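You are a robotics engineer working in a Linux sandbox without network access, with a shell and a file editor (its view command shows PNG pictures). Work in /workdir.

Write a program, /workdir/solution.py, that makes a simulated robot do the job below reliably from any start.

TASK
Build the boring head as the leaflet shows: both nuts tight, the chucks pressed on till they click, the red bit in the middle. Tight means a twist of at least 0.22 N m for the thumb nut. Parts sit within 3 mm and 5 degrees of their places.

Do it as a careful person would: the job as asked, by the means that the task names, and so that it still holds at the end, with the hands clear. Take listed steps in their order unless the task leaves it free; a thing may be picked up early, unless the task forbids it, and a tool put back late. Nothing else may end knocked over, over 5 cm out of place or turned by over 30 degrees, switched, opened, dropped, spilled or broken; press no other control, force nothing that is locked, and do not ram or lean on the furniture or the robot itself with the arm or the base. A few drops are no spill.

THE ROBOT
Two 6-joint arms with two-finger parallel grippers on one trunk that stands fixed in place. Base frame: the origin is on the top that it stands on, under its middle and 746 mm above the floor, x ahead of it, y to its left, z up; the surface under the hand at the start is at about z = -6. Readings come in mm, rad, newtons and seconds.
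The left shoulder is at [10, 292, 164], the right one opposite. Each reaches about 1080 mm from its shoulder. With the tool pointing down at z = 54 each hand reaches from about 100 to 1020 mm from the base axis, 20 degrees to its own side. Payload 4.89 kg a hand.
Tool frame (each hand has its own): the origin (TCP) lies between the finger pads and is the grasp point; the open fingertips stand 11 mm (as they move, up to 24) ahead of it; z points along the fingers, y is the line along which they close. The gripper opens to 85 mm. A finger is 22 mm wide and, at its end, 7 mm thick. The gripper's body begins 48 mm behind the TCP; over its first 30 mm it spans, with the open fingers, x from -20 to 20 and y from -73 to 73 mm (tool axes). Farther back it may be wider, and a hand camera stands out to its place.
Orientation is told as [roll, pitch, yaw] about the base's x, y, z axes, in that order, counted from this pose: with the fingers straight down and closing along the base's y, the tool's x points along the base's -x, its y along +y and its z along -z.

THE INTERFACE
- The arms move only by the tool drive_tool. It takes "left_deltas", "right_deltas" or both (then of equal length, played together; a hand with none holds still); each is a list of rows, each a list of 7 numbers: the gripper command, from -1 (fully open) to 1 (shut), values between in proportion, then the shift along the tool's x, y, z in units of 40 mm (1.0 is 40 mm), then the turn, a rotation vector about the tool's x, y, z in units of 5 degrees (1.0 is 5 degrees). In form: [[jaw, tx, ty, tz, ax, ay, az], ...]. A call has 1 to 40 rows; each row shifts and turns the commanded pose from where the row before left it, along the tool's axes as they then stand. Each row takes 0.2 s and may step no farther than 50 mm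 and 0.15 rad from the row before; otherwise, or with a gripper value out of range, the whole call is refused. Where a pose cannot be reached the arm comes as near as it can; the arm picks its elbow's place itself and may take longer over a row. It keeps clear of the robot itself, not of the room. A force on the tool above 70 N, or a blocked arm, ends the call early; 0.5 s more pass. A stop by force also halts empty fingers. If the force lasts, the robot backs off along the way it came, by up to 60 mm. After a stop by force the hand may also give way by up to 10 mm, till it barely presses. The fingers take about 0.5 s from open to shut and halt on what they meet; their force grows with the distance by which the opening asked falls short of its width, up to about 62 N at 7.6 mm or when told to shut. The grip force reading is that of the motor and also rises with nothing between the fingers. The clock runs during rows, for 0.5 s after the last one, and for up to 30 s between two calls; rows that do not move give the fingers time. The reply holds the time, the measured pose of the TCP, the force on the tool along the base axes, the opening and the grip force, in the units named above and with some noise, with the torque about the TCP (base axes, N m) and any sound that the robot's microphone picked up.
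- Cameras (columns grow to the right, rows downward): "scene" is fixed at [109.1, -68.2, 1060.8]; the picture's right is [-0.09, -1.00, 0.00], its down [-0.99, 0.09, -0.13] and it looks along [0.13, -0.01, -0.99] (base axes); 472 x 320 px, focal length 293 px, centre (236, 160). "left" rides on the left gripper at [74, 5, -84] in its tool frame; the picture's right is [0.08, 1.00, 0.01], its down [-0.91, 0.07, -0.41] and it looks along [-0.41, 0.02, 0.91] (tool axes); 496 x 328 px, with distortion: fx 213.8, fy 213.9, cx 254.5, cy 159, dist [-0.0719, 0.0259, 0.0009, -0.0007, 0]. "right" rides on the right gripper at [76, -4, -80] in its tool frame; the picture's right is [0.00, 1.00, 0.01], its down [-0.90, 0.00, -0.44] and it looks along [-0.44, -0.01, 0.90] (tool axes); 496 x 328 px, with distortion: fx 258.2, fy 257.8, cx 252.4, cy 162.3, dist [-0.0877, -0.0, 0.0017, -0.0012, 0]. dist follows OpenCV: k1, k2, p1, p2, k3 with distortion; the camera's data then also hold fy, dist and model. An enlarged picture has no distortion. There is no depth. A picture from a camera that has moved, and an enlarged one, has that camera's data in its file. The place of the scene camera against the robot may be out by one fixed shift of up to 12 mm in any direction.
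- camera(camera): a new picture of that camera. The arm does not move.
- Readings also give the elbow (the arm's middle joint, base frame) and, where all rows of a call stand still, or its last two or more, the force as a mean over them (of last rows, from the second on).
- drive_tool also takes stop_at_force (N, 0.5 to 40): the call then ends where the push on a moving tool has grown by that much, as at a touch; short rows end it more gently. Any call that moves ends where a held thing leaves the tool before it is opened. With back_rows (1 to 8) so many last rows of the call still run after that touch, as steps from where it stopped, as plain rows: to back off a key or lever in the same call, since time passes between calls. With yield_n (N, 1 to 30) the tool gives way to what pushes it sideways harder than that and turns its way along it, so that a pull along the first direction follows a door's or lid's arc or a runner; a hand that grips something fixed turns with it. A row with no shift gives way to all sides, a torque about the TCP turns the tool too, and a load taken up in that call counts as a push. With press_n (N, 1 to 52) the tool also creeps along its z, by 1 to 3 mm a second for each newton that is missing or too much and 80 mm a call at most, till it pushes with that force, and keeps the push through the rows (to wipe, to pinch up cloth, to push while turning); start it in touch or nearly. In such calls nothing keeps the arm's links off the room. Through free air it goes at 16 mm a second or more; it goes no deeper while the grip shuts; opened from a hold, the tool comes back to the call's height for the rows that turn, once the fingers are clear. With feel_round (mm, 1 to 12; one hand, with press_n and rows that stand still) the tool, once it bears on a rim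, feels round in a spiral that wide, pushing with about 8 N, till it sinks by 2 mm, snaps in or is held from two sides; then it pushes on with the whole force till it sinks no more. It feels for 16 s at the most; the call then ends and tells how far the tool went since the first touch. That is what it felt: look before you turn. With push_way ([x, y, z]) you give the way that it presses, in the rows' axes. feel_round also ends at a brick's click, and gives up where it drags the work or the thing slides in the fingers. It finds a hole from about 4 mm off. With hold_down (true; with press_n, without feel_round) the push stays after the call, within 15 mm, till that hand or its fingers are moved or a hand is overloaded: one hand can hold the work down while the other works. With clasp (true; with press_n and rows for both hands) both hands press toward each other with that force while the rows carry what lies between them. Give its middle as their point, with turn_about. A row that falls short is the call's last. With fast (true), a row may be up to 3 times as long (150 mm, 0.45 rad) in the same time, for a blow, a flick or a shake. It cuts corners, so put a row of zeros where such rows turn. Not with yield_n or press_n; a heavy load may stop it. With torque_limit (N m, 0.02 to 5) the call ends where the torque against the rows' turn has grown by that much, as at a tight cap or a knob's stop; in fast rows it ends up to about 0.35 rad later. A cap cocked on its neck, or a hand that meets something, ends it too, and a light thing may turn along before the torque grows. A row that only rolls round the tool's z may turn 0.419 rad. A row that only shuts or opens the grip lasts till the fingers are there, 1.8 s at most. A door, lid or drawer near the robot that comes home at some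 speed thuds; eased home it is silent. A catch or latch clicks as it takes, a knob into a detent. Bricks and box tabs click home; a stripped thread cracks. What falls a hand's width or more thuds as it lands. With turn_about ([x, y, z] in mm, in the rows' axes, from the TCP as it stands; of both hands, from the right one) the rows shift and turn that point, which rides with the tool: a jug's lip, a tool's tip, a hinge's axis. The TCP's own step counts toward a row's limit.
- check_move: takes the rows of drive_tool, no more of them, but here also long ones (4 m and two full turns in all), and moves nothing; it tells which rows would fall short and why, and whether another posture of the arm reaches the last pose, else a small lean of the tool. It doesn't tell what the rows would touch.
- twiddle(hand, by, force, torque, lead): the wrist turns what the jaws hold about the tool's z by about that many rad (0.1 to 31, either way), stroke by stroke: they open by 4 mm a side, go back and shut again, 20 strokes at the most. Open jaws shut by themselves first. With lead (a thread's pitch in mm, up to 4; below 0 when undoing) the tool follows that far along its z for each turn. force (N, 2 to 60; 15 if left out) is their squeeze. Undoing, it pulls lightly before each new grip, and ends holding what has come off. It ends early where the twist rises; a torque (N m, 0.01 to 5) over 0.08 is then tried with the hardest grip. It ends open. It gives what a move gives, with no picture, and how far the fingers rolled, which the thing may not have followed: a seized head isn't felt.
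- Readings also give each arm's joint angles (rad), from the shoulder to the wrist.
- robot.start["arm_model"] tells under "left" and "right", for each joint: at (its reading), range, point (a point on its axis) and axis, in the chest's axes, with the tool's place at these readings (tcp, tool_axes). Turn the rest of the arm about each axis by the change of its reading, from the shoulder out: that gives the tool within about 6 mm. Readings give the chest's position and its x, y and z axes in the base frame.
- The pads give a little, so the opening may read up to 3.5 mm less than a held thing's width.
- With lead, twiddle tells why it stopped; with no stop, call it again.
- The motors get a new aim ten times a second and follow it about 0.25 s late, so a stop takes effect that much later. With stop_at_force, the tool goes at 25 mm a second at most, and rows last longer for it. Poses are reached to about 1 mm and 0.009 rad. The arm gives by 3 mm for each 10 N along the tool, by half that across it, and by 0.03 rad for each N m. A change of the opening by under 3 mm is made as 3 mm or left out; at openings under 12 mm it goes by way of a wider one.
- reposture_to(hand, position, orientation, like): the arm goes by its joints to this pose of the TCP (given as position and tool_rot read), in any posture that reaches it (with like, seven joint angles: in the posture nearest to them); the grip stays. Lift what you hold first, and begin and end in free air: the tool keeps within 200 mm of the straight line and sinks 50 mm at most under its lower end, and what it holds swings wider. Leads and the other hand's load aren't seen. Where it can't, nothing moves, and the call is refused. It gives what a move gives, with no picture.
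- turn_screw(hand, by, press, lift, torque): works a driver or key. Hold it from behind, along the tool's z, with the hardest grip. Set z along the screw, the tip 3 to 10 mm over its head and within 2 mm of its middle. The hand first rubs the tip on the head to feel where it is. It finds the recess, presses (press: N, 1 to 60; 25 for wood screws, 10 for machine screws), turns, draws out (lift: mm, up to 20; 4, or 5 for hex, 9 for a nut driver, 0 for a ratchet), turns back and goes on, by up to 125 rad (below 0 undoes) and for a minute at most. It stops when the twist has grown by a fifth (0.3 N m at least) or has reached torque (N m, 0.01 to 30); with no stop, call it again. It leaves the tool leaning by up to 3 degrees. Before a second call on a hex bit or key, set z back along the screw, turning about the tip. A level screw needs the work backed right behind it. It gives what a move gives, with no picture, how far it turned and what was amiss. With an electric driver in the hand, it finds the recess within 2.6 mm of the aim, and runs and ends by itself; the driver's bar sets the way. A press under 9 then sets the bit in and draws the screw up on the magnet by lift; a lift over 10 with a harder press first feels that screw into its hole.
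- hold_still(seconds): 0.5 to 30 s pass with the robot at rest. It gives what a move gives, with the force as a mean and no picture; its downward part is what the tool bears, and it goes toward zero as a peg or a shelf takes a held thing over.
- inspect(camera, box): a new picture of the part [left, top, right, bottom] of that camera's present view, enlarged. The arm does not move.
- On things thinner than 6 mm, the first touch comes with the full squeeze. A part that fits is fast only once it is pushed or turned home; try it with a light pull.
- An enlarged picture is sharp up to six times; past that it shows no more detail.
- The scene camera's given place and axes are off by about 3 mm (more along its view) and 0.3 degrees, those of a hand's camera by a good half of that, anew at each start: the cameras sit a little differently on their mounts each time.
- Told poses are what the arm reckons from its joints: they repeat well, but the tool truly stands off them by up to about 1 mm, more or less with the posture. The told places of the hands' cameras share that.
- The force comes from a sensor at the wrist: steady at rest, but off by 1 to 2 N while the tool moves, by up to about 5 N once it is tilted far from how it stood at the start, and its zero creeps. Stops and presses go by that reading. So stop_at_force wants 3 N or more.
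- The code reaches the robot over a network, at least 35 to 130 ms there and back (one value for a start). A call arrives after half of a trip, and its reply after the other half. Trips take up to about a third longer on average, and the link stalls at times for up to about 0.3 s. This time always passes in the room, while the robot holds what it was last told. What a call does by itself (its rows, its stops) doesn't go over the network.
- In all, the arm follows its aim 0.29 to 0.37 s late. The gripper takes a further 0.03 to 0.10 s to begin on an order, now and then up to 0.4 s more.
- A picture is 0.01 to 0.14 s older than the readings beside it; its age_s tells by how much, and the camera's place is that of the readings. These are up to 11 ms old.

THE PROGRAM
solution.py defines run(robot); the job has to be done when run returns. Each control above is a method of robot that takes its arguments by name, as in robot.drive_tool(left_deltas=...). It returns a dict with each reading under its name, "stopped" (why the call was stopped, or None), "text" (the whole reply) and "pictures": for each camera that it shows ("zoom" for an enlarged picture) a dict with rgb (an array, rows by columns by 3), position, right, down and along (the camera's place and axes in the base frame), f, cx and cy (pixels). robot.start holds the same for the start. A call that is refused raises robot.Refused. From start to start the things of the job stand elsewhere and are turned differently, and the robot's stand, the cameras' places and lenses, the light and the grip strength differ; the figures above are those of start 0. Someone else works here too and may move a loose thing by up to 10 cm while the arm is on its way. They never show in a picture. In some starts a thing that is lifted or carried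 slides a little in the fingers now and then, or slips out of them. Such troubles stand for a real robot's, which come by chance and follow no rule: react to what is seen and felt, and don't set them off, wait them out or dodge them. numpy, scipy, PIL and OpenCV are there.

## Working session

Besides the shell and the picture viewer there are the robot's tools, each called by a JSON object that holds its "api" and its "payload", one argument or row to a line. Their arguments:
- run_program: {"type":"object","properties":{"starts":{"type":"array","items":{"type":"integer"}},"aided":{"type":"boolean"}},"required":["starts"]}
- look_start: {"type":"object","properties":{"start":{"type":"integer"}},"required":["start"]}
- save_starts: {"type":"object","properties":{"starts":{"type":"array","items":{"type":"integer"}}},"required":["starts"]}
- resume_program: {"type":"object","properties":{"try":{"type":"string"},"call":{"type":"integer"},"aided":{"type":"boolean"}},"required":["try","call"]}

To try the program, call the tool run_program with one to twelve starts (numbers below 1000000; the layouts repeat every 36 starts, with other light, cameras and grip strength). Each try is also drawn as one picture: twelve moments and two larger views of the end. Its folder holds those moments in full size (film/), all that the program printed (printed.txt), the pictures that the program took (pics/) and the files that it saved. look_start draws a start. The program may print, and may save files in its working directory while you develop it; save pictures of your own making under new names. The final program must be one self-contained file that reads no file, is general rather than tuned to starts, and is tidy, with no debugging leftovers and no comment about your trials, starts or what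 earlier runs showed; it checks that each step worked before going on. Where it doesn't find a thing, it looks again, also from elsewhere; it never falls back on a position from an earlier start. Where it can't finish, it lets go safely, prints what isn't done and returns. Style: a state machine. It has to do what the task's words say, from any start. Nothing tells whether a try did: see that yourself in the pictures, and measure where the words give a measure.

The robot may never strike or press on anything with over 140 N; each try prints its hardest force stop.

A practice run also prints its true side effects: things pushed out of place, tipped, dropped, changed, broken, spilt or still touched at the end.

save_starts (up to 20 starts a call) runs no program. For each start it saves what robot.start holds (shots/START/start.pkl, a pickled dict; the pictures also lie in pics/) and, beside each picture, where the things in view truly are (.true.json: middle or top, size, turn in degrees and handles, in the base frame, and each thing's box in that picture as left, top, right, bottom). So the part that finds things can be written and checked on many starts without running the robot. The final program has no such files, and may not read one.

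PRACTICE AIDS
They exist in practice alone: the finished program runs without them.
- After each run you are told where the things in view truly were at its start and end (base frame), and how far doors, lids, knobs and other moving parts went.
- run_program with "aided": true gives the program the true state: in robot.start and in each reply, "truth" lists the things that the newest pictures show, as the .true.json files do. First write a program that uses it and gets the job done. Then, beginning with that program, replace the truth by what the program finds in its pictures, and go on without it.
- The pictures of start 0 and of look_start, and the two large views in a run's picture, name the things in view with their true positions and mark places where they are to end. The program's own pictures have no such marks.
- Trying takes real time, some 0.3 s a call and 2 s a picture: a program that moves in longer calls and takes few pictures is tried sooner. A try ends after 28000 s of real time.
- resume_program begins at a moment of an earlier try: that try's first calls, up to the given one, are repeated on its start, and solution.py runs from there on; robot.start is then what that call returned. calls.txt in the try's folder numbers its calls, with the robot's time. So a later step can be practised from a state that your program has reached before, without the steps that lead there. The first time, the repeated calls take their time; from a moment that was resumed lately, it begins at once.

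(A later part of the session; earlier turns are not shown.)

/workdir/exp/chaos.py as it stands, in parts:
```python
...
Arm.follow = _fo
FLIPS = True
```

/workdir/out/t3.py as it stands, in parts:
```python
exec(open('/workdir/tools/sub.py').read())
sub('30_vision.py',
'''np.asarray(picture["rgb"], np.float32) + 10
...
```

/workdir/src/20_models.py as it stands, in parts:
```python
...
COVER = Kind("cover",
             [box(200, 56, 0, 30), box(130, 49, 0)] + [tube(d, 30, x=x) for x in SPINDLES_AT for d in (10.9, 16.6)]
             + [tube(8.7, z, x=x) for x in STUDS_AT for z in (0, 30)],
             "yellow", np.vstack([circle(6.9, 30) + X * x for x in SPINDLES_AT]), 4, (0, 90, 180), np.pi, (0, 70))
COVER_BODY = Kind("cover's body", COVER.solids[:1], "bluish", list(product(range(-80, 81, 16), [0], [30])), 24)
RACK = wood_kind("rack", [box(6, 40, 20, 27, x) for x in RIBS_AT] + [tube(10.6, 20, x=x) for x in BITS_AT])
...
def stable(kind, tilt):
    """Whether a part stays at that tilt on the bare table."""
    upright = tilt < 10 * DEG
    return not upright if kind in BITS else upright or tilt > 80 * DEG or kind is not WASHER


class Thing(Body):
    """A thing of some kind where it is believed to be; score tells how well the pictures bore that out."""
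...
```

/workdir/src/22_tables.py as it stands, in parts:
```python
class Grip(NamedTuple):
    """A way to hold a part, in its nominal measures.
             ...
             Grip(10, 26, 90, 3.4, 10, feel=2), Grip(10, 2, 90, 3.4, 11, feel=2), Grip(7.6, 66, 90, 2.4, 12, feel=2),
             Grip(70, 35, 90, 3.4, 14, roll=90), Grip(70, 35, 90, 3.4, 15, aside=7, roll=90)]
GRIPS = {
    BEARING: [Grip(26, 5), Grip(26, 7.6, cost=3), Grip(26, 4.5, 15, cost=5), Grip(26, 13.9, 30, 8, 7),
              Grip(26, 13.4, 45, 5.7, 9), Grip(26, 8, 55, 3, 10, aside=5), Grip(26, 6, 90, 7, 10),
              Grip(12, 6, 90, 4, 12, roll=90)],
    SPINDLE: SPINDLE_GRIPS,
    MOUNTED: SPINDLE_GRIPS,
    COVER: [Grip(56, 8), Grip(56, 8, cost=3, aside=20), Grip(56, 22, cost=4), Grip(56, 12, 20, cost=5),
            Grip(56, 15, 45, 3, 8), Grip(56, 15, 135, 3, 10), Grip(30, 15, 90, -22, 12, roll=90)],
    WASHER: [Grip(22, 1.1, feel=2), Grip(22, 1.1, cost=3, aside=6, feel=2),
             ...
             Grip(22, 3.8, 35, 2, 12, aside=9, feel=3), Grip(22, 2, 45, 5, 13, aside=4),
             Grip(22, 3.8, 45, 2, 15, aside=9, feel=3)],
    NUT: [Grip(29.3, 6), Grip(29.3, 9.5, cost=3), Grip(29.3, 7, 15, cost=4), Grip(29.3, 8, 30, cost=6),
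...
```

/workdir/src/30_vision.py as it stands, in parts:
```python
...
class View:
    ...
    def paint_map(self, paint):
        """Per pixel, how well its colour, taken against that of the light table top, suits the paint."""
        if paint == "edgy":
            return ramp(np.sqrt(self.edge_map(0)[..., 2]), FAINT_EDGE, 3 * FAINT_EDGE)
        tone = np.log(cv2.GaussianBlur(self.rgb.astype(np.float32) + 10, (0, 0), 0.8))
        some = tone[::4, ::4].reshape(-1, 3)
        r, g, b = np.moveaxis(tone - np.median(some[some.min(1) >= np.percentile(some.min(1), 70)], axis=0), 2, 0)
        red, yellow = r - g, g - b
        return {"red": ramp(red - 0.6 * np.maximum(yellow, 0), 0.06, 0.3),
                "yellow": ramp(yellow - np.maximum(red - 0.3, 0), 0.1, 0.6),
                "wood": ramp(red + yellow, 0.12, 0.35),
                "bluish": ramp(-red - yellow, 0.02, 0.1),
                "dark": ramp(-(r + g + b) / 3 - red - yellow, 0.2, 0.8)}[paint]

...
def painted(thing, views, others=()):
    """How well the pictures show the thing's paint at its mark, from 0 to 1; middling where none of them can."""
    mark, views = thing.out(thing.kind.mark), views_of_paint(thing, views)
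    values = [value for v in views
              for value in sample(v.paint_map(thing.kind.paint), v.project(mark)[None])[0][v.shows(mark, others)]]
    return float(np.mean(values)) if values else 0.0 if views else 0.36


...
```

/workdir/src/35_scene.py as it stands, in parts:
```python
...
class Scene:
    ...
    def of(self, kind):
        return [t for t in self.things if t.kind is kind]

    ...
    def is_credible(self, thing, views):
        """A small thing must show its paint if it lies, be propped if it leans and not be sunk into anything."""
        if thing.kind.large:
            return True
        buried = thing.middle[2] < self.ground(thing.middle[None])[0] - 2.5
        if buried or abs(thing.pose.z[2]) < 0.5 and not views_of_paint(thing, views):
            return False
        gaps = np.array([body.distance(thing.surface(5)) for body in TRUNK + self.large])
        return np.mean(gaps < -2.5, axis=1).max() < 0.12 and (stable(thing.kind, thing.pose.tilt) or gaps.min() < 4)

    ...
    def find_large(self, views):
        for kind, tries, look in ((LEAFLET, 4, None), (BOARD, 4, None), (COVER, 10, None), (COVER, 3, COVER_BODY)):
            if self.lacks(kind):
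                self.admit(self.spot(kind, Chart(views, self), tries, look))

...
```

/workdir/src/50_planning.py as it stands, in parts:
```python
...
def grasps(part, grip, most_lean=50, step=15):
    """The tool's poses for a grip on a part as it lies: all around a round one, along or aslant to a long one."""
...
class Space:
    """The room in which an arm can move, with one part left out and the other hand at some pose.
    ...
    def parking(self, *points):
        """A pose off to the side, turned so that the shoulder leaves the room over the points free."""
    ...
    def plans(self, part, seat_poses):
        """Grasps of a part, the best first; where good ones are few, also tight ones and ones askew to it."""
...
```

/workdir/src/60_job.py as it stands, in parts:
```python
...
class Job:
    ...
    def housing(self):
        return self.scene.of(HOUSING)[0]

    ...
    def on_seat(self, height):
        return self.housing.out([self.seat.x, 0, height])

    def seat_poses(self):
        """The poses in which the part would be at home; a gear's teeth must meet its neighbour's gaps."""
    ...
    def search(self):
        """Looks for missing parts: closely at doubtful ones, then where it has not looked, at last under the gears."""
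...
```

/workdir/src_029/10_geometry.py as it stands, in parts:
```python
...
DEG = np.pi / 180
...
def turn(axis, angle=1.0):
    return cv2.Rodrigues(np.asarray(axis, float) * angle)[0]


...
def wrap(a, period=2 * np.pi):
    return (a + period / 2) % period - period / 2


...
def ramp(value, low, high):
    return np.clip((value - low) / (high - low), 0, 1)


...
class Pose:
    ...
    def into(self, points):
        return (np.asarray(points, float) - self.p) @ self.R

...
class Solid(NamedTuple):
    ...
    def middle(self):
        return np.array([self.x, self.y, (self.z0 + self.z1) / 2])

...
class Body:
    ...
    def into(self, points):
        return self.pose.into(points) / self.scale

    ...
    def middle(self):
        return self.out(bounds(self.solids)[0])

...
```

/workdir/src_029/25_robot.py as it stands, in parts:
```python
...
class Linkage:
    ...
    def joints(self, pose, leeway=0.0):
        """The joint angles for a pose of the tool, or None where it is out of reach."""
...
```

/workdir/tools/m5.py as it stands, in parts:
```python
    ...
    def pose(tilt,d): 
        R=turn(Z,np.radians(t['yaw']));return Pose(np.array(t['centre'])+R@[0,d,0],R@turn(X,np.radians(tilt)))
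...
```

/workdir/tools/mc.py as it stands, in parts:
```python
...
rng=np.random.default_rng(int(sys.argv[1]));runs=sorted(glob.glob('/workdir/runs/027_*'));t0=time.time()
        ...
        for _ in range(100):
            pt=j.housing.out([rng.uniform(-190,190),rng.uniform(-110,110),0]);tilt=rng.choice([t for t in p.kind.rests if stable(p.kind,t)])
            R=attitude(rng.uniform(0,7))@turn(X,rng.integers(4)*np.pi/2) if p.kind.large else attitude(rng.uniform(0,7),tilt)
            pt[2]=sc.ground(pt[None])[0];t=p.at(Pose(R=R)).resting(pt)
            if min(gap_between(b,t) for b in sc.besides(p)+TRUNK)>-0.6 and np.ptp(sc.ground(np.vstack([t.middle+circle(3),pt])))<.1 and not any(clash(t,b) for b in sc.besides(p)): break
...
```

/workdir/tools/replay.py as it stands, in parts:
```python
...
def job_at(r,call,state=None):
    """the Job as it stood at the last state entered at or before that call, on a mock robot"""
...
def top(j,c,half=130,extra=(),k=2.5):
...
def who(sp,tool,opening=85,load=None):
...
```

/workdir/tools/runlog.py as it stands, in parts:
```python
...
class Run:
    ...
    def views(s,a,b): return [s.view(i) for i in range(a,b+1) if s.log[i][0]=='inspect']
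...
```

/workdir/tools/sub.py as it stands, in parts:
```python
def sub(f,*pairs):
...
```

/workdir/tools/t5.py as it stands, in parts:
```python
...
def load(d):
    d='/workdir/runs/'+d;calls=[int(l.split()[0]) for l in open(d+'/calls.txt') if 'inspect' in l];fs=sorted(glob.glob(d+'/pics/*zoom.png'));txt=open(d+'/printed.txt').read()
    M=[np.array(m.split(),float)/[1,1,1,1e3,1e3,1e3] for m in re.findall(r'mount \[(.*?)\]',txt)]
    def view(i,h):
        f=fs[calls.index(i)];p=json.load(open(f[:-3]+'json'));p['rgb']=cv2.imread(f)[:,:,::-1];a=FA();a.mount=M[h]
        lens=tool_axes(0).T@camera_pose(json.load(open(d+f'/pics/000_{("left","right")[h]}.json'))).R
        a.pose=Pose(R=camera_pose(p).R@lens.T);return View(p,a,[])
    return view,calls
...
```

{"api": "run_program", "payload": {
  "starts": [72,74,75,77,78,80,82,107],
  "aided": true
}}

```text
start 72: the program ran to its end; ended at 769 s after 518 calls; force stops 0; side effects: none; picture: runs/032_start72/film.png
truly, at the start (base frame, mm): ball bearing middle [461.0, 129.0, -1.0], turned -87.0 degrees; geared spindle middle [256.0, 110.0, 24.0], turned 139.0 degrees; ball bearing middle [353.0, -212.0, -1.0], turned 156.0 degrees; geared spindle middle [388.0, -1.0, 24.0], turned -2.0 degrees; ball bearing middle [383.0, 301.0, -1.0], turned -122.0 degrees; geared spindle middle [437.0, -196.0, 24.0], turned 36.0 degrees; gear cover middle [490.0, -6.0, 8.0], turned 77.0 degrees; quick chuck middle [143.0, -160.0, 3.0], turned -123.0 degrees; quick chuck middle [180.0, -86.0, 3.0], turned -108.0 degrees; quick chuck middle [359.0, -312.0, 3.0], turned -71.0 degrees; thumb nut middle [190.0, 21.0, 1.0], turned -137.0 degrees; thumb nut middle [217.0, -252.0, 1.0], turned -1.0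 degrees; head leaflet middle [625.0, -177.0, 137.0], turned -99.0 degrees
truly, at the end (base frame, mm): ball bearing middle [282.0, -95.0, 22.0], turned -142.0 degrees; geared spindle middle [283.0, -95.0, 47.0], turned 103.0 degrees; ball bearing middle [276.0, -132.0, 22.0], turned 160.0 degrees; geared spindle middle [290.0, -58.0, 47.0], turned -22.0 degrees; ball bearing middle [290.0, -58.0, 22.0], turned -117.0 degrees; geared spindle middle [276.0, -132.0, 47.0], turned 43.0 degrees; black dowel bit middle [280.0, -379.0, 31.0], turned -100.0 degrees; red dowel bit middle [274.0, -417.0, 31.0], turned -100.0 degrees; black dowel bit middle [267.0, -454.0, 31.0], turned -100.0 degrees; gear cover middle [283.0, -95.0, 36.0], turned -101.0 degrees; thick washer middle [297.0, -291.0, 21.0], turned -100.0 degrees; thick washer middle [289.0, -333.0, 21.0], turned -100.0 degrees; quick chuck middle [143.0, -160.0, 3.0], turned -123.0 degrees; quick chuck middle [180.0, -86.0, 3.0], turned -108.0 degrees; quick chuck middle [359.0, -312.0, 3.0], turned -71.0 degrees; thumb nut middle [190.0, 21.0, 1.0], turned -137.0 degrees

start 74: the program ran to its end; ended at 1254 s after 883 calls; force stops 0; side effects: none; picture: runs/032_start74/film.png
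truly, at the start (base frame, mm): ball bearing middle [225.0, 50.0, -2.0], turned 20.0 degrees; geared spindle middle [492.0, 395.0, 22.0], turned 82.0 degrees; ball bearing middle [416.0, -88.0, -2.0], turned -43.0 degrees; geared spindle middle [110.0, 131.0, 22.0], turned 152.0 degrees; ball bearing middle [417.0, 413.0, -2.0], turned 137.0 degrees; geared spindle middle [125.0, 201.0, 22.0], turned -87.0 degrees; black dowel bit middle [317.0, -267.0, 29.0], turned -99.0 degrees; red dowel bit middle [305.0, -341.0, 29.0], turned -99.0 degrees; black dowel bit middle [311.0, -304.0, 29.0], turned -99.0 degrees; gear cover middle [523.0, 152.0, 7.0], turned 59.0 degrees; thick washer middle [332.0, -178.0, 20.0], turned -99.0 degrees; thick washer middle [325.0, -220.0, 20.0], turned -99.0 degrees; quick chuck middle [230.0, 196.0, 2.0], turned 167.0 degrees; quick chuck middle [398.0, 47.0, 2.0], turned -6.0 degrees; quick chuck middle [490.0, -152.0, 2.0], turned -67.0 degrees; thumb nut middle [245.0, 273.0, 0.0], turned -67.0 degrees
truly, at the end (base frame, mm): geared spindle middle [307.0, -21.0, 46.0], turned 24.0 degrees; ball bearing middle [313.0, 17.0, 21.0], turned -38.0 degrees; geared spindle middle [319.0, 54.0, 46.0], turned -177.0 degrees; ball bearing middle [319.0, 54.0, 21.0], turned 22.0 degrees; geared spindle middle [313.0, 17.0, 46.0], turned -78.0 degrees; black dowel bit middle [317.0, -267.0, 29.0], turned -99.0 degrees; red dowel bit middle [305.0, -341.0, 29.0], turned -99.0 degrees; black dowel bit middle [311.0, -304.0, 29.0], turned -99.0 degrees; gear cover middle [376.0, 40.0, 19.0], turned 79.0 degrees; thick washer middle [332.0, -178.0, 20.0], turned -99.0 degrees; thick washer middle [325.0, -220.0, 20.0], turned -99.0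 degrees; quick chuck middle [230.0, 196.0, 2.0], turned 167.0 degrees; quick chuck middle [396.0, 27.0, 1.0], turned -90.0 degrees; quick chuck middle [490.0, -152.0, 2.0], turned -67.0 degrees; thumb nut middle [245.0, 273.0, 0.0], turned -67.0 degrees; thumb nut middle [399.0, -23.0, 0.0], turned -153.0 degrees

start 75: the program ran to its end; ended at 761 s after 509 calls; force stops 0; side effects: none; picture: runs/032_start75/film.png
truly, at the start (base frame, mm): ball bearing middle [119.0, -40.0, 1.0], turned 82.0 degrees; geared spindle middle [119.0, 140.0, 25.0], turned -59.0 degrees; ball bearing middle [495.0, 78.0, 1.0], turned -82.0 degrees; geared spindle middle [511.0, 203.0, 25.0], turned -1.0 degrees; ball bearing middle [192.0, 102.0, 1.0], turned 140.0 degrees; geared spindle middle [200.0, 162.0, 25.0], turned -16.0 degrees; gear cover middle [443.0, -168.0, 10.0], turned -116.0 degrees; thick washer middle [353.0, -190.0, 23.0], turned -97.0 degrees; thick washer middle [348.0, -229.0, 23.0], turned -95.0 degrees; quick chuck middle [208.0, -157.0, 5.0], turned 143.0 degrees; quick chuck middle [273.0, -139.0, 5.0], turned 131.0 degrees; quick chuck middle [380.0, -508.0, 5.0], turned 167.0 degrees; thumb nut middle [121.0, 57.0, 3.0], turned 129.0 degrees; thumb nut middle [196.0, -63.0, 3.0], turned 147.0 degrees; head leaflet middle [642.0, -62.0, 138.0], turned -93.0 degrees
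truly, at the end (base frame, mm): geared spindle middle [319.0, 6.0, 49.0], turned -27.0 degrees; ball bearing middle [323.0, 45.0, 24.0], turned -86.0 degrees; geared spindle middle [316.0, -31.0, 49.0], turned -17.0 degrees; geared spindle middle [323.0, 45.0, 49.0], turned 5.0 degrees; black dowel bit middle [336.0, -352.0, 33.0], turned -95.0 degrees; red dowel bit middle [340.0, -314.0, 33.0], turned -95.0 degrees; black dowel bit middle [343.0, -276.0, 33.0], turned -95.0 degrees; gear cover middle [319.0, 6.0, 38.0], turned 85.0 degrees; thick washer middle [348.0, -229.0, 23.0], turned -95.0 degrees; quick chuck middle [208.0, -157.0, 5.0], turned 143.0 degrees; quick chuck middle [273.0, -139.0, 5.0], turned 131.0 degrees; quick chuck middle [380.0, -508.0, 5.0], turned 167.0 degrees; thumb nut middle [121.0, 57.0, 3.0], turned 129.0 degrees; thumb nut middle [196.0, -63.0, 3.0], turned 147.0 degrees

start 77: the program ran to its end; ended at 1075 s after 731 calls; force stops 0; side effects: none; picture: runs/032_start77/film.png
truly, at the start (base frame, mm): geared spindle middle [214.0, 252.0, 26.0], turned -94.0 degrees; ball bearing middle [97.0, -155.0, -1.0], turned -129.0 degrees; geared spindle middle [159.0, 157.0, 26.0], turned -138.0 degrees; ball bearing middle [98.0, -45.0, -1.0], turned -96.0 degrees; geared spindle middle [445.0, 164.0, 26.0], turned 29.0 degrees; gear cover middle [443.0, -80.0, 8.0], turned 136.0 degrees; thick washer middle [330.0, -216.0, 24.0], turned -91.0 degrees; thick washer middle [328.0, -268.0, 23.0], turned -89.0 degrees; quick chuck middle [412.0, -265.0, 3.0], turned -50.0 degrees; quick chuck middle [186.0, -267.0, 3.0], turned 160.0 degrees; quick chuck middle [265.0, -334.0, 3.0], turned 62.0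 degrees; thumb nut middle [186.0, 47.0, 1.0], turned 66.0 degrees; thumb nut middle [168.0, -154.0, 1.0], turned 134.0 degrees; head leaflet middle [659.0, -15.0, 121.0], turned -93.0 degrees
truly, at the end (base frame, mm): geared spindle middle [287.0, -77.0, 53.0], turned -104.0 degrees; geared spindle middle [292.0, 9.0, 53.0], turned -172.0 degrees; geared spindle middle [290.0, -33.0, 53.0], turned -4.0 degrees; gear cover middle [355.0, -40.0, 14.0], turned 87.0 degrees; thick washer middle [330.0, -216.0, 24.0], turned -91.0 degrees; thick washer middle [328.0, -268.0, 23.0], turned -89.0 degrees; quick chuck middle [186.0, -267.0, 3.0], turned 160.0 degrees; quick chuck middle [265.0, -334.0, 3.0], turned 62.0 degrees; thumb nut middle [186.0, 47.0, 1.0], turned 66.0 degrees; thumb nut middle [168.0, -154.0, 1.0], turned 134.0 degrees; head leaflet middle [659.0, -15.0, 121.0], turned -93.0 degrees

start 78: the program ran to its end; ended at 920 s after 546 calls; force stops 1, the hardest at 70 N; side effects: none; picture: runs/032_start78/film.png
truly, at the start (base frame, mm): ball bearing middle [189.0, 147.0, 5.0], turned 13.0 degrees; geared spindle middle [204.0, 270.0, 30.0], turned -144.0 degrees; ball bearing middle [89.0, -36.0, 5.0], turned -71.0 degrees; geared spindle middle [421.0, 209.0, 30.0], turned 154.0 degrees; geared spindle middle [34.0, 184.0, 30.0], turned 101.0 degrees; black dowel bit middle [271.0, -247.0, 38.0], turned -96.0 degrees; red dowel bit middle [264.0, -324.0, 38.0], turned -96.0 degrees; black dowel bit middle [268.0, -285.0, 38.0], turned -96.0 degrees; gear cover middle [386.0, 13.0, 14.0], turned -94.0 degrees; thick washer middle [285.0, -153.0, 28.0], turned -96.0 degrees; thick washer middle [276.0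, -198.0, 28.0], turned -96.0 degrees; quick chuck middle [442.0, 317.0, 9.0], turned -110.0 degrees; quick chuck middle [31.0, 120.0, 9.0], turned 117.0 degrees; quick chuck middle [155.0, -233.0, 9.0], turned 2.0 degrees; thumb nut middle [149.0, 77.0, 7.0], turned -171.0 degrees; thumb nut middle [230.0, -126.0, 7.0], turned -34.0 degrees
truly, at the end (base frame, mm): geared spindle middle [253.0, 76.0, 55.0], turned 162.0 degrees; geared spindle middle [249.0, 37.0, 55.0], turned 107.0 degrees; geared spindle middle [245.0, -2.0, 55.0], turned 53.0 degrees; black dowel bit middle [271.0, -247.0, 38.0], turned -96.0 degrees; red dowel bit middle [264.0, -324.0, 38.0], turned -96.0 degrees; black dowel bit middle [268.0, -285.0, 38.0], turned -96.0 degrees; gear cover middle [249.0, 37.0, 44.0], turned -96.0 degrees; thick washer middle [285.0, -153.0, 28.0], turned -96.0 degrees; thick washer middle [276.0, -198.0, 28.0], turned -96.0 degrees; quick chuck middle [442.0, 317.0, 9.0], turned -110.0 degrees; quick chuck middle [31.0, 120.0, 9.0], turned 117.0 degrees; quick chuck middle [155.0, -233.0, 9.0], turned 2.0 degrees; thumb nut middle [149.0, 77.0, 7.0], turned -171.0 degrees; thumb nut middle [230.0, -126.0, 7.0], turned -34.0 degrees

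start 80: the program ran to its end; ended at 730 s after 506 calls; force stops 0; side effects: none; picture: runs/032_start80/film.png
truly, at the start (base frame, mm): ball bearing middle [400.0, -34.0, -2.0], turned 120.0 degrees; geared spindle middle [206.0, 300.0, 24.0], turned 4.0 degrees; ball bearing middle [220.0, 115.0, -2.0], turned -142.0 degrees; geared spindle middle [97.0, 146.0, 24.0], turned 17.0 degrees; ball bearing middle [201.0, 191.0, -2.0], turned 108.0 degrees; geared spindle middle [341.0, 51.0, 24.0], turned 67.0 degrees; black dowel bit middle [325.0, -254.0, 32.0], turned -93.0 degrees; red dowel bit middle [323.0, -295.0, 32.0], turned -93.0 degrees; black dowel bit middle [321.0, -336.0, 32.0], turned -93.0 degrees; gear cover middle [452.0, 178.0, 7.0], turned 83.0 degrees; thick washer middle [330.0, -161.0, 21.0], turned -92.0 degrees; thick washer middle [328.0, -202.0, 22.0], turned -93.0 degrees; quick chuck middle [144.0, -150.0, 2.0], turned 72.0 degrees; quick chuck middle [419.0, -259.0, 2.0], turned -47.0 degrees; quick chuck middle [168.0, 58.0, 2.0], turned -71.0 degrees; thumb nut middle [490.0, -59.0, 0.0], turned -33.0 degrees
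truly, at the end (base frame, mm): ball bearing middle [289.0, 29.0, 23.0], turned 133.0 degrees; geared spindle middle [286.0, -13.0, 50.0], turned -81.0 degrees; geared spindle middle [289.0, 29.0, 50.0], turned -3.0 degrees; geared spindle middle [290.0, 70.0, 50.0], turned 55.0 degrees; black dowel bit middle [325.0, -254.0, 32.0], turned -93.0 degrees; red dowel bit middle [323.0, -295.0, 32.0], turned -93.0 degrees; black dowel bit middle [321.0, -336.0, 32.0], turned -93.0 degrees; gear cover middle [288.0, 28.0, 38.0], turned 88.0 degrees; thick washer middle [330.0, -161.0, 21.0], turned -92.0 degrees; thick washer middle [328.0, -202.0, 22.0], turned -93.0 degrees; quick chuck middle [144.0, -150.0, 2.0], turned 72.0 degrees; quick chuck middle [419.0, -259.0, 2.0], turned -47.0 degrees; quick chuck middle [168.0, 58.0, 2.0], turned -71.0 degrees; thumb nut middle [490.0, -59.0, 0.0], turned -33.0 degrees

start 82: the program ran to its end; ended at 793 s after 507 calls; force stops 0; side effects: none; picture: runs/032_start82/film.png
truly, at the start (base frame, mm): ball bearing middle [334.0, 224.0, 1.0], turned 24.0 degrees; geared spindle middle [387.0, 375.0, 27.0], turned -95.0 degrees; ball bearing middle [242.0, -195.0, 1.0], turned -50.0 degrees; geared spindle middle [187.0, 298.0, 27.0], turned 20.0 degrees; ball bearing middle [186.0, 204.0, 1.0], turned 78.0 degrees; geared spindle middle [124.0, 70.0, 27.0], turned 87.0 degrees; black dowel bit middle [367.0, -238.0, 35.0], turned -77.0 degrees; red dowel bit middle [376.0, -278.0, 35.0], turned -77.0 degrees; black dowel bit middle [386.0, -318.0, 35.0], turned -77.0 degrees; gear cover middle [380.0, -5.0, 10.0], turned -96.0 degrees; thick washer middle [345.0, -143.0, 25.0], turned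 -77.0 degrees; thick washer middle [356.0, -188.0, 25.0], turned -77.0 degrees; quick chuck middle [468.0, 2.0, 5.0], turned -30.0 degrees; quick chuck middle [76.0, 36.0, 5.0], turned -88.0 degrees; quick chuck middle [452.0, -139.0, 5.0], turned -44.0 degrees; thumb nut middle [134.0, 190.0, 3.0], turned -150.0 degrees
truly, at the end (base frame, mm): geared spindle middle [265.0, -16.0, 53.0], turned -112.0 degrees; geared spindle middle [256.0, 24.0, 53.0], turned 36.0 degrees; geared spindle middle [247.0, 64.0, 53.0], turned 69.0 degrees; black dowel bit middle [367.0, -238.0, 35.0], turned -77.0 degrees; red dowel bit middle [376.0, -278.0, 35.0], turned -77.0 degrees; black dowel bit middle [386.0, -318.0, 35.0], turned -77.0 degrees; gear cover middle [256.0, 23.0, 41.0], turned -77.0 degrees; thick washer middle [345.0, -143.0, 25.0], turned -77.0 degrees; thick washer middle [356.0, -188.0, 25.0], turned -77.0 degrees; quick chuck middle [468.0, 2.0, 5.0], turned -30.0 degrees; quick chuck middle [76.0, 36.0, 5.0], turned -88.0 degrees; quick chuck middle [452.0, -139.0, 5.0], turned -44.0 degrees; thumb nut middle [134.0, 190.0, 3.0], turned -150.0 degrees; thumb nut middle [283.0, 375.0, 3.0], turned 35.0 degrees

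start 107: the program ran to its end; ended at 845 s after 555 calls; force stops 0; side effects: none; picture: runs/032_start107/film.png
truly, at the start (base frame, mm): ball bearing middle [208.0, -18.0, -3.0], turned -124.0 degrees; geared spindle middle [475.0, 220.0, 21.0], turned 92.0 degrees; geared spindle middle [72.0, -66.0, 21.0], turned -167.0 degrees; ball bearing middle [161.0, -157.0, -3.0], turned -27.0 degrees; geared spindle middle [203.0, 195.0, 21.0], turned 134.0 degrees; black dowel bit middle [295.0, -455.0, 29.0], turned -94.0 degrees; red dowel bit middle [292.0, -493.0, 29.0], turned -94.0 degrees; black dowel bit middle [290.0, -531.0, 29.0], turned -94.0 degrees; gear cover middle [394.0, -135.0, 6.0], turned 76.0 degrees; thick washer middle [301.0, -364.0, 19.0], turned -94.0 degrees; thick washer middle [298.0, -407.0, 19.0], turned -94.0 degrees; quick chuck middle [131.0, -230.0, 1.0], turned 37.0 degrees; quick chuck middle [232.0, -338.0, 1.0], turned 154.0 degrees; quick chuck middle [211.0, -408.0, 1.0], turned -111.0 degrees; thumb nut middle [373.0, 257.0, -1.0], turned 2.0 degrees; thumb nut middle [253.0, 115.0, -1.0], turned -149.0 degrees
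truly, at the end (base frame, mm): ball bearing middle [263.0, -172.0, 20.0], turned -113.0 degrees; geared spindle middle [261.0, -210.0, 45.0], turned -172.0 degrees; geared spindle middle [266.0, -134.0, 45.0], turned -149.0 degrees; geared spindle middle [263.0, -172.0, 45.0], turned 63.0 degrees; black dowel bit middle [295.0, -455.0, 29.0], turned -94.0 degrees; gear cover middle [263.0, -173.0, 34.0], turned 86.0 degrees; thick washer middle [301.0, -364.0, 19.0], turned -94.0 degrees; thick washer middle [298.0, -407.0, 19.0], turned -94.0 degrees; quick chuck middle [131.0, -230.0, 1.0], turned 37.0 degrees; quick chuck middle [232.0, -338.0, 1.0], turned 154.0 degrees; quick chuck middle [211.0, -408.0, 1.0], turned -111.0 degrees; thumb nut middle [373.0, 257.0, -1.0], turned 2.0 degrees; thumb nut middle [253.0, 115.0, -1.0], turned -149.0 degrees
```

```bash
cd /workdir; cp -r src src_032; for d in runs/032_*; do echo "== $d"; sed -n '/let go/,$p' $d/printed.txt | grep -E 'confirm cover|^[A-Z_]+: |PLAN|found cover' | sed -E 's/   confirm cover (\S+) .*\] (t[0-9]+) .*moved[^T]*(TRUE.*)?/\1 \2 \3/; s/ +/ /g; s/ o[0-9]+ lean.*//; s/TRUE\[ ?-?0\.[0-9]? -?0\.[0-9]? -?0\.[0-9]? ?\] t[0-9]+/ok/' | tr '\n' ';' | cut -c1-900; echo; done; grep -B3 -A3 'stop.* 70\|too high\|above' runs/032_start78/printed.txt | cut -c1-170 | head -10
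```

```text
== runs/032_start107
INSERT: let go;0.00 t0 TRUE[ 55.5 15.8 -106.1] t0;DOUBT: cover 0.00 [ 306.5 -158.8 112.1] t0 y83;0.88 t0 ok;0.86 t0 ok; PLAN 1 (56, 8, 0, 0);INSERT: let go;0.40 t0 TRUE[ 98.9 27.1 -33.8] t0;DOUBT: cover 0.40 [ 262.1 -174.1 39.8] t0 y86;0.86 t0 ok;0.84 t0 ok; PLAN 1 (56, 8, 0, 0);INSERT: let go;0.40 t0 TRUE[ 94.6 25.2 -29.6] t0;DOUBT: cover 0.40 [ 263.4 -172.2 35.6] t0 y86;0.89 t0 ok;0.88 t0 ok; PLAN 2 (56, 8, 0, 0);

== runs/032_start72
INSERT: let go;0.00 t0 TRUE[ 124.6 -2.2 -105.3] t180;DOUBT: cover 0.00 [302.4 -84.8 113.3] t0 y79;0.75 t180 ok;0.00 t180 TRUE[-42.5 -58.5 0.3] t180;DOUBT: cover 0.00 [427.5 -86.5 7.7] t180 y84;0.74 t180 ok;0.75 t180 ok; PLAN 37 (56, 15, 135, 3);0.70 t90 TRUE[-0.3 -1.2 0. ] t90;0.67 t90 TRUE[-0.4 -1. 0. ] t90; PLAN 19 (56, 15, 45, 3);0.80 t0 ok;0.79 t0 ok; PLAN 1 (56, 8, 0, 0);INSERT: let go;0.00 t0 TRUE[ 29.2 -22. -105.4] t0;DOUBT: cover 0.00 [ 359.8 -134. 113.4] t0 y-93;0.80 t0 ok;0.81 t0 ok; PLAN 1 (56, 8, 0, 0);INSERT: let go;0.00 t0 TRUE[ 73.4 -45.7 -104.9] t0;DOUBT: cover 0.00 [ 301.6 -103.3 112.9] t0 y79;0.80 t0 ok;0.81 t0 ok; PLAN 1 (56, 8, 0, 0);

== runs/032_start74
INSERT: let go;0.00 t0 TRUE[101.2 38.8 -97.5] t19;DOUBT: cover 0.00 [344.8 29.2 112.5] t0 y77;0.00 t90 TRUE[ 383.4 -435. -4.6] t19;DOUBT: cover 0.00 [ 62.6 503. 19.6] t90 y180;0.00 t90 TRUE[ 383.9 -438.3 -4.6] t19;DOUBT: cover 0.00 [ 62.1 506.3 19.6] t90 y-180;0.42 t98 TRUE[ 297.4 -348.5 -16.3] t19;DOUBT: cover 0.42 [148.6 416.5 31.3] t98 y91;0.63 t0 TRUE[-4.5 0.9 1.1] t19;0.64 t0 TRUE[-4.6 1.1 0.9] t19;0.69 t10 TRUE[-2.4 0.8 0.6] t19; PLAN 2 (56, 8, 0, 0);INSERT: let go;0.37 t0 TRUE[ 63.5 23.3 -17.7] t10;DOUBT: cover 0.37 [312.5 16.7 36.7] t0 y80;0.87 t10 ok;APPROACH: the left hand has no way to take the cover;0.86 t10 ok;APPROACH: the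 right hand has no way to take the cover;APPROACH: the right hand has no way to take the nut;0.87 t10 ok;APPROACH: the right hand has no way to take the cover;0.85 t10 ok;APPROACH: the left hand has no way to take the cover;DOUBT: cover 0.85 [375.3 39.9 19

== runs/032_start75
INSERT: let go;0.00 t0 TRUE[ 55. -58.7 -104.7] t0;DOUBT: cover 0.00 [359. -32.3 114.7] t0 y80;0.91 t0 TRUE[1.2 0.1 0.2] t0;0.88 t0 TRUE[1.2 0. 0.2] t0; PLAN 1 (56, 8, 0, 0);INSERT: let go;0.00 t1 TRUE[ 42.4 -47.1 -105.2] t0;DOUBT: cover 0.00 [367.6 -43.9 115.2] t1 y90;0.86 t0 ok;0.85 t0 ok; PLAN 1 (56, 8, 0, 0);INSERT: let go;0.37 t0 TRUE[166.2 -60.8 -29.2] t180;DOUBT: cover 0.37 [318.8 6.8 39.2] t0 y85;0.84 t180 ok;0.84 t180 ok; PLAN 40 (56, 15, 135, 3);0.71 t90 ok;0.70 t90 ok; PLAN 19 (56, 15, 45, 3);0.84 t0 ok;0.84 t0 ok; PLAN 1 (56, 8, 0, 0);

== runs/032_start77
INSERT: let go;0.00 t1 TRUE[ 16.6 13. -111. ] t11;DOUBT: cover 0.00 [338.4 -53. 125. ] t1 y103;0.88 t11 ok;APPROACH: the right hand has no way to take the cover;0.89 t11 ok;APPROACH: the left hand has no way to take the cover;0.89 t11 ok;APPROACH: the left hand has no way to take the cover;0.88 t11 ok;APPROACH: the right hand has no way to take the cover;DOUBT: cover 0.88 [355.4 -39.3 13.8] t11 y87;EXAMINE: there is no place from which to see the cover;EXAMINE: there is no place from which to see the cover;EXAMINE: there is no place from which to see the cover;EXAMINE: there is no place from which to see the cover;DOUBT: cover 0.70 [ 50.6 -502. 22.4] t90 y1;DOUBT: cover 0.00 [ 50.6 -502. 22.4] t90 y1;0.85 t10 ok;APPROACH: the right hand has no way to take the cover;

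== runs/032_start78
INSERT: let go;0.35 t0 TRUE[134.7 -22.5 -31. ] t0;DOUBT: cover 0.35 [250.3 36.5 45. ] t0 y84;0.82 t0 ok;0.84 t0 ok; PLAN 1 (56, 8, 0, 0);INSERT: let go;0.36 t0 TRUE[124.5 -21.4 -31. ] t0;DOUBT: cover 0.36 [250.5 36.4 45. ] t0 y84;0.82 t0 TRUE[-1.4 0.5 -0.6] t0;0.82 t0 TRUE[-1.4 0.6 -0.6] t0; PLAN 1 (56, 8, 0, 0);INSERT: let go;0.00 t0 TRUE[ 117.5 -18.4 -109. ] t0;DOUBT: cover 0.00 [281.5 33.4 123. ] t0 y84;0.82 t0 TRUE[-1.3 -0.1 -0.6] t0;0.81 t0 TRUE[-1.2 -0.1 -0.6] t0; PLAN 1 (56, 8, 0, 0);

== runs/032_start80
INSERT: let go;0.00 t1 TRUE[ 27.8 23.2 -113.5] t0;DOUBT: cover 0.00 [361.2 78.8 120.5] t1 y86;0.83 t0 ok;0.85 t0 ok; PLAN 1 (56, 8, 0, 0);INSERT: let go;0.00 t0 TRUE[ 104.4 9.2 -112.3] t180;DOUBT: cover 0.00 [304.6 41.8 119.3] t0 y86;0.00 t90 TRUE[127.8 263. -14.1] t180;DOUBT: cover 0.00 [ 281.2 -212. 21.1] t90 y87;0.76 t180 ok;0.75 t180 ok; PLAN 36 (56, 15, 135, 3);0.61 t90 ok;0.62 t90 ok; PLAN 19 (56, 15, 45, 3);0.85 t0 ok;0.86 t0 ok; PLAN 1 (56, 8, 0, 0);INSERT: let go;0.00 t0 TRUE[ 30.2 0.8 -113.2] t0;DOUBT: cover 0.00 [375.8 39.2 120.2] t0 y89;0.85 t0 ok;0.86 t0 ok; PLAN 1 (56, 8, 0, 0);

== runs/032_start82
INSERT: let go;0.00 t0 TRUE[ 56.5 -18.6 -113.4] t0;DOUBT: cover 0.00 [317.5 15.6 123.4] t0 y93;0.82 t0 TRUE[-0.1 -1.2 0. ] t0;0.82 t0 TRUE[-0.1 -1.1 0. ] t0; PLAN 1 (56, 8, 0, 0);INSERT: let go;0.00 t0 TRUE[ 78.1 -19.6 -107.6] t9;DOUBT: cover 0.00 [284.9 16.6 122.6] t0 y98;0.87 t9 TRUE[ 0. -1.1 0.7] t9;0.87 t9 TRUE[ 0.1 -1.2 0.7] t9; PLAN 2 (56, 8, 0, 0);INSERT: let go;0.00 t6 TRUE[ 30.8 -12.4 -3.9] t0;DOUBT: cover 0.00 [334.2 6.4 13.9] t6 y90;0.83 t0 ok;0.81 t0 ok; PLAN 1 (56, 8, 0, 0);

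520s #289 >PICK l spindle
  #290 dr stop_5 p[205.4 265.5  55.7] F[ 0 -1  0] o23.7  
527s #294 >INSERT l spindle
  #298 dr stop_7 p[251.3  70.8  80.5] F[1 1 0] o9.6 TOUCH 
   foot-home spindle [-0.2 -0.6  0.5]
537s #300 >FASTEN l spindle
  #304 dr stop_4 p[255.4  74.1  70.7] F[ 0 -1  1] o24.4 TOUCH 
  #306 dr press52 p[253.8  74.7  70.8] F[-2  2 54] o9.6  
   touch -0.15
553s #308 >CHECK l spindle
```

```bash
cd /workdir && awk '/^R/{k=$4" "$5; n[k]++; if($6==99){f[k]++; p[k]=p[k]" ("$7+0","$8+0","$9+0" y"$10")"}} END{for(k in n) print k, f[k]+0"/"n[k], substr(p[k],1,260)}' out/mc1.txt | sort; grep -v '^R' out/mc1.txt | tail -3
```

```text
bearing 0 0/57 
bearing 90 1/47  (-172,-5,13 y-39)
bit 91 4/99  (-126,100,5 y-50) (-150,93,5 y37) (-167,56,5 y129) (-164,67,5 y-39)
chuck 0 0/108 
chuck 180 1/107  (-111,14,29 y116)
chuck 93 0/69 
cover 0 0/12 
cover 180 0/4 
cover 90 0/15 
nut 0 0/19 
nut 180 0/20 
nut 90 0/21 
spindle 0 0/44 
spindle 113 0/26 
spindle 37 0/28 
washer 0 0/33 
washer 90 16/32  (168,101,11 y26) (108,-33,17 y62) (-117,99,11 y103) (42,93,11 y-116) (68,76,11 y-55) (111,-82,11 y107) (120,-85,11 y137) (-12,-90,11 y81) (-156,26,11 y168) (118,-22,17 y164) (-48,-96,11 y45) (191,0,11 y-171) (103,81,11 y-103) (-90,-54,11 y127) (181,24,11 y7) 
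```

```bash
cd /workdir && export OMP_NUM_THREADS=1 OPENBLAS_NUM_THREADS=1 && python3 - <<'E'
exec(open('/workdir/tools/sub.py').read())
sub('20_models.py','[0], [30])), 24)','[0], [15])), 24)')
sub('22_tables.py','''            Grip(56, 15, 45, 3, 8), Grip''','''            Grip(56, 26, cost=7), Grip(56, 26, cost=8, aside=20), Grip(56, 8, cost=9, aside=60),
            Grip(56, 15, 45, 3, 9), Grip''',
'''             Grip(22, 3.8, 45, 2, 15, aside=9, feel=3)],''','''             Grip(22, 2, 90, 6, 14), Grip(22, 3.8, 45, 2, 15, aside=9, feel=3)],''')
sub('30_vision.py','''        red, yellow = r - g, g - b
''','''        red, yellow, dim = r - g, g - b, -(r + g + b) / 3
''','ramp(-red - yellow, 0.02, 0.1),','ramp(-red - yellow, 0.02, 0.1) * ramp(dim, 1.0, 0.7),','ramp(-(r + g + b) / 3 - red - yellow','ramp(dim - red - yellow')
sub('35_scene.py','''        """A small thing must show its paint if it lies, be propped if it leans and not be sunk into anything."""
        if thing.kind.large:
''','''        """A part must show its paint if it lies; a small one must be propped if it leans, and be sunk into nothing."""
        if thing.kind is COVER and thing.pose.tilt > 45 * DEG:
            return painted(Thing(COVER_BODY, thing.pose, thing.scale), views) > 0.4
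        if thing.kind.large:
''')
E
sh tools/build.sh; awk 'length>120' src/[0-8]*.py; python3 - <<'E'
exec(open('/workdir/tools/replay.py').read())
for name in ('032_start74','032_start77'):
    r=Run(name);c=int(re.search(r'#(\d+) >APPROACH . cover\n[^\n]*\nAPPROACH: the',r.txt)[1]);j=job_at(r,c,'APPROACH');p=j.part;print(name,c,j.housing.into(p.middle),wrap(p.pose.yaw-j.housing.pose.yaw,np.pi)/DEG)
    for arm in j.arms[:1]:
        sp=Space(arm,j.scene,other_at=Space(arm.other,j.scene).parking(p.middle,j.on_seat(0)));P=sp.plans(p,j.seat_poses());print(len(P),[(round(x.cost),tuple(x.grip),x.opening.round(),x.direct) for x in P[:3]])
        sp.margin=0
        for g in GRIPS[COVER][:8]: print('  ',tuple(g)[1:6],{who(sp,t,56*p.scale+4.5)[:2] for t in grasps(p,g,62) if arm.joints(t) is not None})
n=0
for name in ('032_start74','032_start77','032_start80','028_start82'):
    r=Run(name);S=pickle.load(open(r.d+'/scenes.pkl','rb'));cs=[(e[0],f[0]) for e,f in zip(S,S[1:]) if e[1]=='SEARCH' and e[2]==11 and f[0]-e[0]>4][:16];out=[]
    for a,b in cs:
        j=job_at(r,a,'SEARCH');j.scene.things=[t for t in j.scene.things if t.kind is not COVER];j.scene.find_large(r.views(a+1,b));out+=[f'{t.middle[:2].round()} {t.score:.2f} t{t.pose.tilt/DEG:.0f}' for t in j.scene.of(COVER)] or ['-']
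    print(name,*out)
E
grep -v '^$' runs/032_start78/printed.txt | grep -i -B2 -A2 'rose\|limit\|N, ' | cut -c1-200 | head
```

```text
1984 solution.py
032_start74 766 [ 34.86 -61.33  27.88] -2.1290402314867265
0 []
   (8, 0, 0, 0, 0) {(-9, 'housing')}
   (8, 0, 0, 3, 20) {(-9, 'housing')}
   (22, 0, 0, 4, 0) {(-4, 'spindle')}
   (12, 20, 0, 5, 0) {(-9, 'housing')}
   (26, 0, 0, 7, 0) {(-4, 'spindle')}
   (26, 0, 0, 8, 20) {(-4, 'spindle')}
   (8, 0, 0, 9, 60) {(-8, 'housing'), (-9, 'housing')}
   (15, 45, 3, 9, 0) {(-10, 'housing'), (-9, 'housing')}
032_start77 412 [ -1.67 -61.14  20.03] 0.9349598567068388
6 [(15, (56, 26, 0, 0, 7, 0, 0, 0), np.float64(65.0), True), (15, (56, 26, 0, 0, 7, 0, 0, 0), np.float64(65.0), True), (16, (56, 26, 0, 0, 8, 20, 0, 0), np.float64(65.0), True)]
   (8, 0, 0, 0, 0) {(-4, 'housing')}
   (8, 0, 0, 3, 20) {(-5, 'housing'), (-4, 'housing')}
   (22, 0, 0, 4, 0) {(0, 'spindle')}
   (12, 20, 0, 5, 0) {(-4, 'housing')}
   (26, 0, 0, 7, 0) {(1, 'spindle')}
   (26, 0, 0, 8, 20) {(2, 'spindle'), (2, 'cover')}
   (8, 0, 0, 9, 60) {(-5, 'housing'), (-4, 'housing')}
   (15, 45, 3, 9, 0) {(-7, 'housing')}
032_start74 [451.  67.] 0.43 t0 [451.  68.] 0.46 t0 [451.  67.] 0.45 t0 [451.  68.] 0.72 t0 [449.  68.] 0.54 t0 [452.  69.] 0.43 t0 [450.  68.] 0.77 t0 - [448.  68.] 0.53 t0 [449.  69.] 0.56 t0 [449.  72.] 0.45 t0 [449.  69.] 0.54 t0 [448.  67.] 0.52 t0 [448.  70.] 0.46 t0 [448.  68.] 0.51 t0 -
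032_start77 [358. -39.] 0.79 t0 [358. -39.] 0.78 t0 [359. -40.] 0.77 t0 [359. -39.] 0.78 t0 [358. -40.] 0.73 t0 [360. -39.] 0.60 t0 [358. -39.] 0.72 t0 [357. -40.] 0.56 t0 [360. -40.] 0.58 t0 [358. -40.] 0.80 t0 [359. -39.] 0.70 t0 [358. -40.] 0.61 t0 [356. -39.] 0.58 t0 [357. -40.] 0.58 t0 [357. -39.] 0.59 t0 -
032_start80 [389. 102.] 0.92 t0 [409.  51.] 0.77 t180 [409.  51.] 0.82 t180 [409.  51.] 0.78 t180 [406.  39.] 0.90 t0
028_start82 [351.  27.] 0.69 t90 [352.  27.] 0.64 t90 [351.  26.] 0.65 t90 [351.  26.] 0.58 t90 - [350.  27.] 0.64 t90 [350.  25.] 0.61 t90 [351.  27.] 0.58 t90 [351.  28.] 0.57 t90 [351.  27.] 0.44 t90 [351.  26.] 0.62 t90 - [351.  26.] 0.69 t90 [350.  26.] 0.62 t90 [ 53. 342.] 0.53 t90 -
200s #123 >FASTEN l bearing
  #127 dr stop_4 p[246.7  -2.8  60.8] F[0 0 1] o0.0 TOUCH 
  #129 dr press52 p[246.7  -3.4  59. ] F[0 0 2] o0.0 the force on the tool passed its limit at 70 N (the readings are from after the stop) 
   touch +0.02
209s #131 >CHECK l bearing
```

```bash
cd /workdir && export OMP_NUM_THREADS=1 OPENBLAS_NUM_THREADS=1 && cat > tools/mcshow.py <<'E'
# replans the failures of mc runs and draws those that remain
exec(open('/workdir/tools/replay.py').read())
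ims=[];RR={}
for l in sum((open(f).readlines() for f in sys.argv[1:]),[]):
    w=l.split()
    if w[0]!='R' or w[5]!='99': continue
    r=RR[w[1]]=RR.get(w[1]) or Run(w[1]);RR={w[1]:r};j=job_at(r,int(w[2]),'EXAMINE');p=j.part;v=np.array(w[11:],float);p.pose=Pose(v[:3],turn(v[3:]));sc=j.scene
    for arm in sorted(j.arms,key=lambda a:norm(a.shoulder-p.middle)):
        P=Space(arm,sc,other_at=Space(arm.other,sc).parking(p.middle,j.on_seat(0))).plans(p,j.seat_poses())
        if P: break
    print(w[3],w[4],(round(P[0].cost),tuple(P[0].grip)[:3]) if P else f'NONE{p.middle[:2].round()}',end='; ',flush=True)
    if not P: im=top(j,p.middle,100,k=1.2);cv2.putText(im,f'{w[3]}{w[4]} {p.middle[0]:.0f},{p.middle[1]:.0f}',(3,14),0,.45,(255,255,255));ims.append(im)
ims=ims[:24];ims+=[ims[0]*0]*(-len(ims)%6)
cv2.imwrite('/workdir/out/mc.png',np.vstack([np.hstack(ims[i:i+6]) for i in range(0,len(ims),6)]))
E
python3 - <<'E'
exec(open('/workdir/tools/sub.py').read())
sub('22_tables.py','''             Grip(70, 35, 90, 3.4, 14, roll=90), Grip''','''             Grip(10, 20, 65, -1.3, 13, feel=2), Grip(10, 20, 115, -1.3, 13, feel=2), Grip(10, 14, 135, -6.3, 14, feel=2),
             Grip(70, 35, 90, 3.4, 14, roll=90), Grip''')
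s=open('tools/mc.py').read()
s=s.replace("tilt=rng.choice([t for t in p.kind.rests if stable(p.kind,t)])","tilt=rng.choice([t for t in p.kind.rests if stable(p.kind,t)])\n            if len(sys.argv)>3:\n                pt=p.middle+turn(Z,rng.uniform(0,7))@X*rng.uniform(20,100);tilt=p.pose.tilt if stable(p.kind,p.pose.tilt) and rng.random()<.7 else tilt")
open('tools/mc.py','w').write(s)
E
sh tools/build.sh; (nohup python3 tools/mc.py 2 2400 wide > out/mc2.txt 2>&1 &); timeout 560 python3 tools/mcshow.py out/mc1.txt
```

```text
1985 solution.py
bit 91 (45, (10, 20, 115)); washer 90 (71, (22, 2, 90)); chuck 180 NONE[ 217. -239.]; bit 91 (26, (10, 14, 135)); washer 90 NONE[302. -71.]; washer 90 NONE[ 201. -123.]; bit 91 (55, (10, 20, 65)); washer 90 NONE[176.  51.]; washer 90 (73, (22, 2, 90)); washer 90 (71, (22, 2, 90)); bit 91 (50, (10, 20, 115)); washer 90 (71, (22, 2, 90)); washer 90 (71, (22, 2, 90)); bearing 90 NONE[ 307. -200.]; washer 90 (71, (22, 2, 90)); washer 90 (86, (22, 2, 90)); washer 90 NONE[ 378. -122.]; washer 90 NONE[321. 148.]; washer 90 (71, (22, 2, 90)); washer 90 NONE[330. -14.]; washer 90 (75, (22, 2, 90)); washer 90 (71, (22, 2, 90)); 
```

View /workdir/out/mc.png

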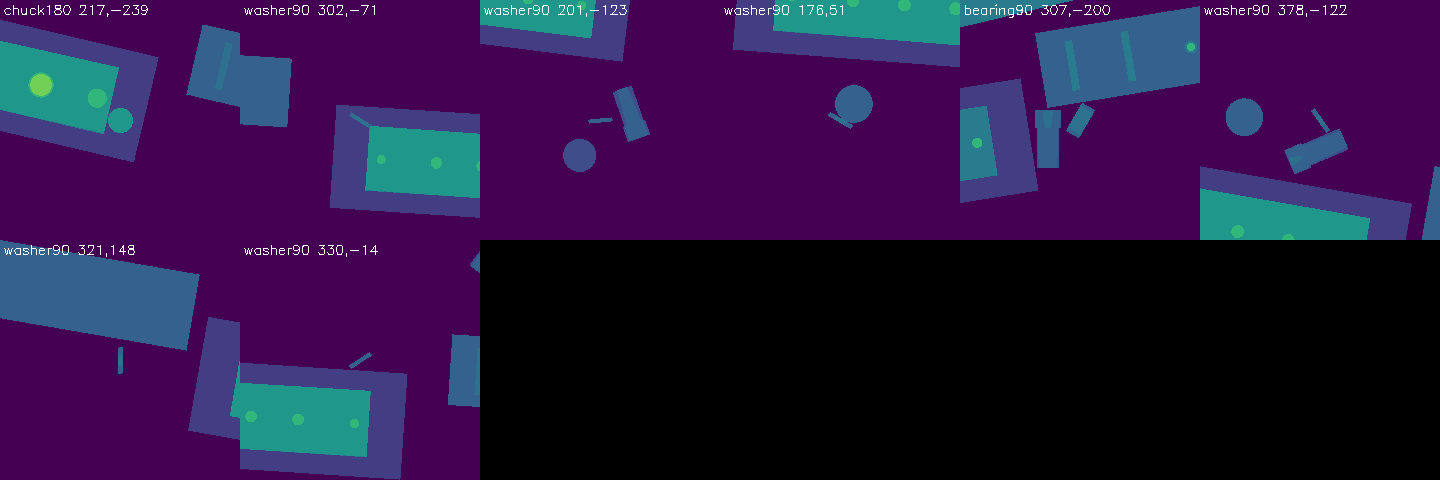

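```bash
cd /workdir && export OMP_NUM_THREADS=1 OPENBLAS_NUM_THREADS=1 && python3 - <<'E'
exec(open('/workdir/tools/sub.py').read())
sub('22_tables.py','''Grip(22, 3.8, 45, 2, 15, aside=9, feel=3)],''','''Grip(22, 3.8, 45, 2, 15, aside=9, feel=3), Grip(4, 2, 90, 5, 16, roll=90)],''',
('             Grip(10, 20, 65, -1.3','GRIPS = {'),
'''             Grip(10, 20, 65, -1.3, 13, feel=2), Grip(10, 20, 115, -1.3, 13, feel=2),
             Grip(10, 14, 135, -6.3, 14, feel=2), Grip(70, 35, 90, 3.4, 14, roll=90),
             Grip(70, 35, 90, 3.4, 15, aside=7, roll=90)]
''')
E
sed -i 's/^FLIPS = True/FLIPS = False/' exp/chaos.py; sed -n '/^BIT_GRIPS/,/^GRIPS/p' src/22_tables.py; sh tools/exp.sh chaos; awk 'length>120' src/[0-8]*.py; cp -r src src_033
```

```text
BIT_GRIPS = [Grip(7.6, 38), Grip(7.6, 42, 20, 4, 4), Grip(7.6, 44, 45, -6.3, 8, feel=2),
             Grip(10, 26, 90, 3.4, 10, feel=2), Grip(10, 2, 90, 3.4, 11, feel=2), Grip(7.6, 66, 90, 2.4, 12, feel=2),
             Grip(10, 20, 65, -1.3, 13, feel=2), Grip(10, 20, 115, -1.3, 13, feel=2),
             Grip(10, 14, 135, -6.3, 14, feel=2), Grip(70, 35, 90, 3.4, 14, roll=90),
             Grip(70, 35, 90, 3.4, 15, aside=7, roll=90)]
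GRIPS = {
```

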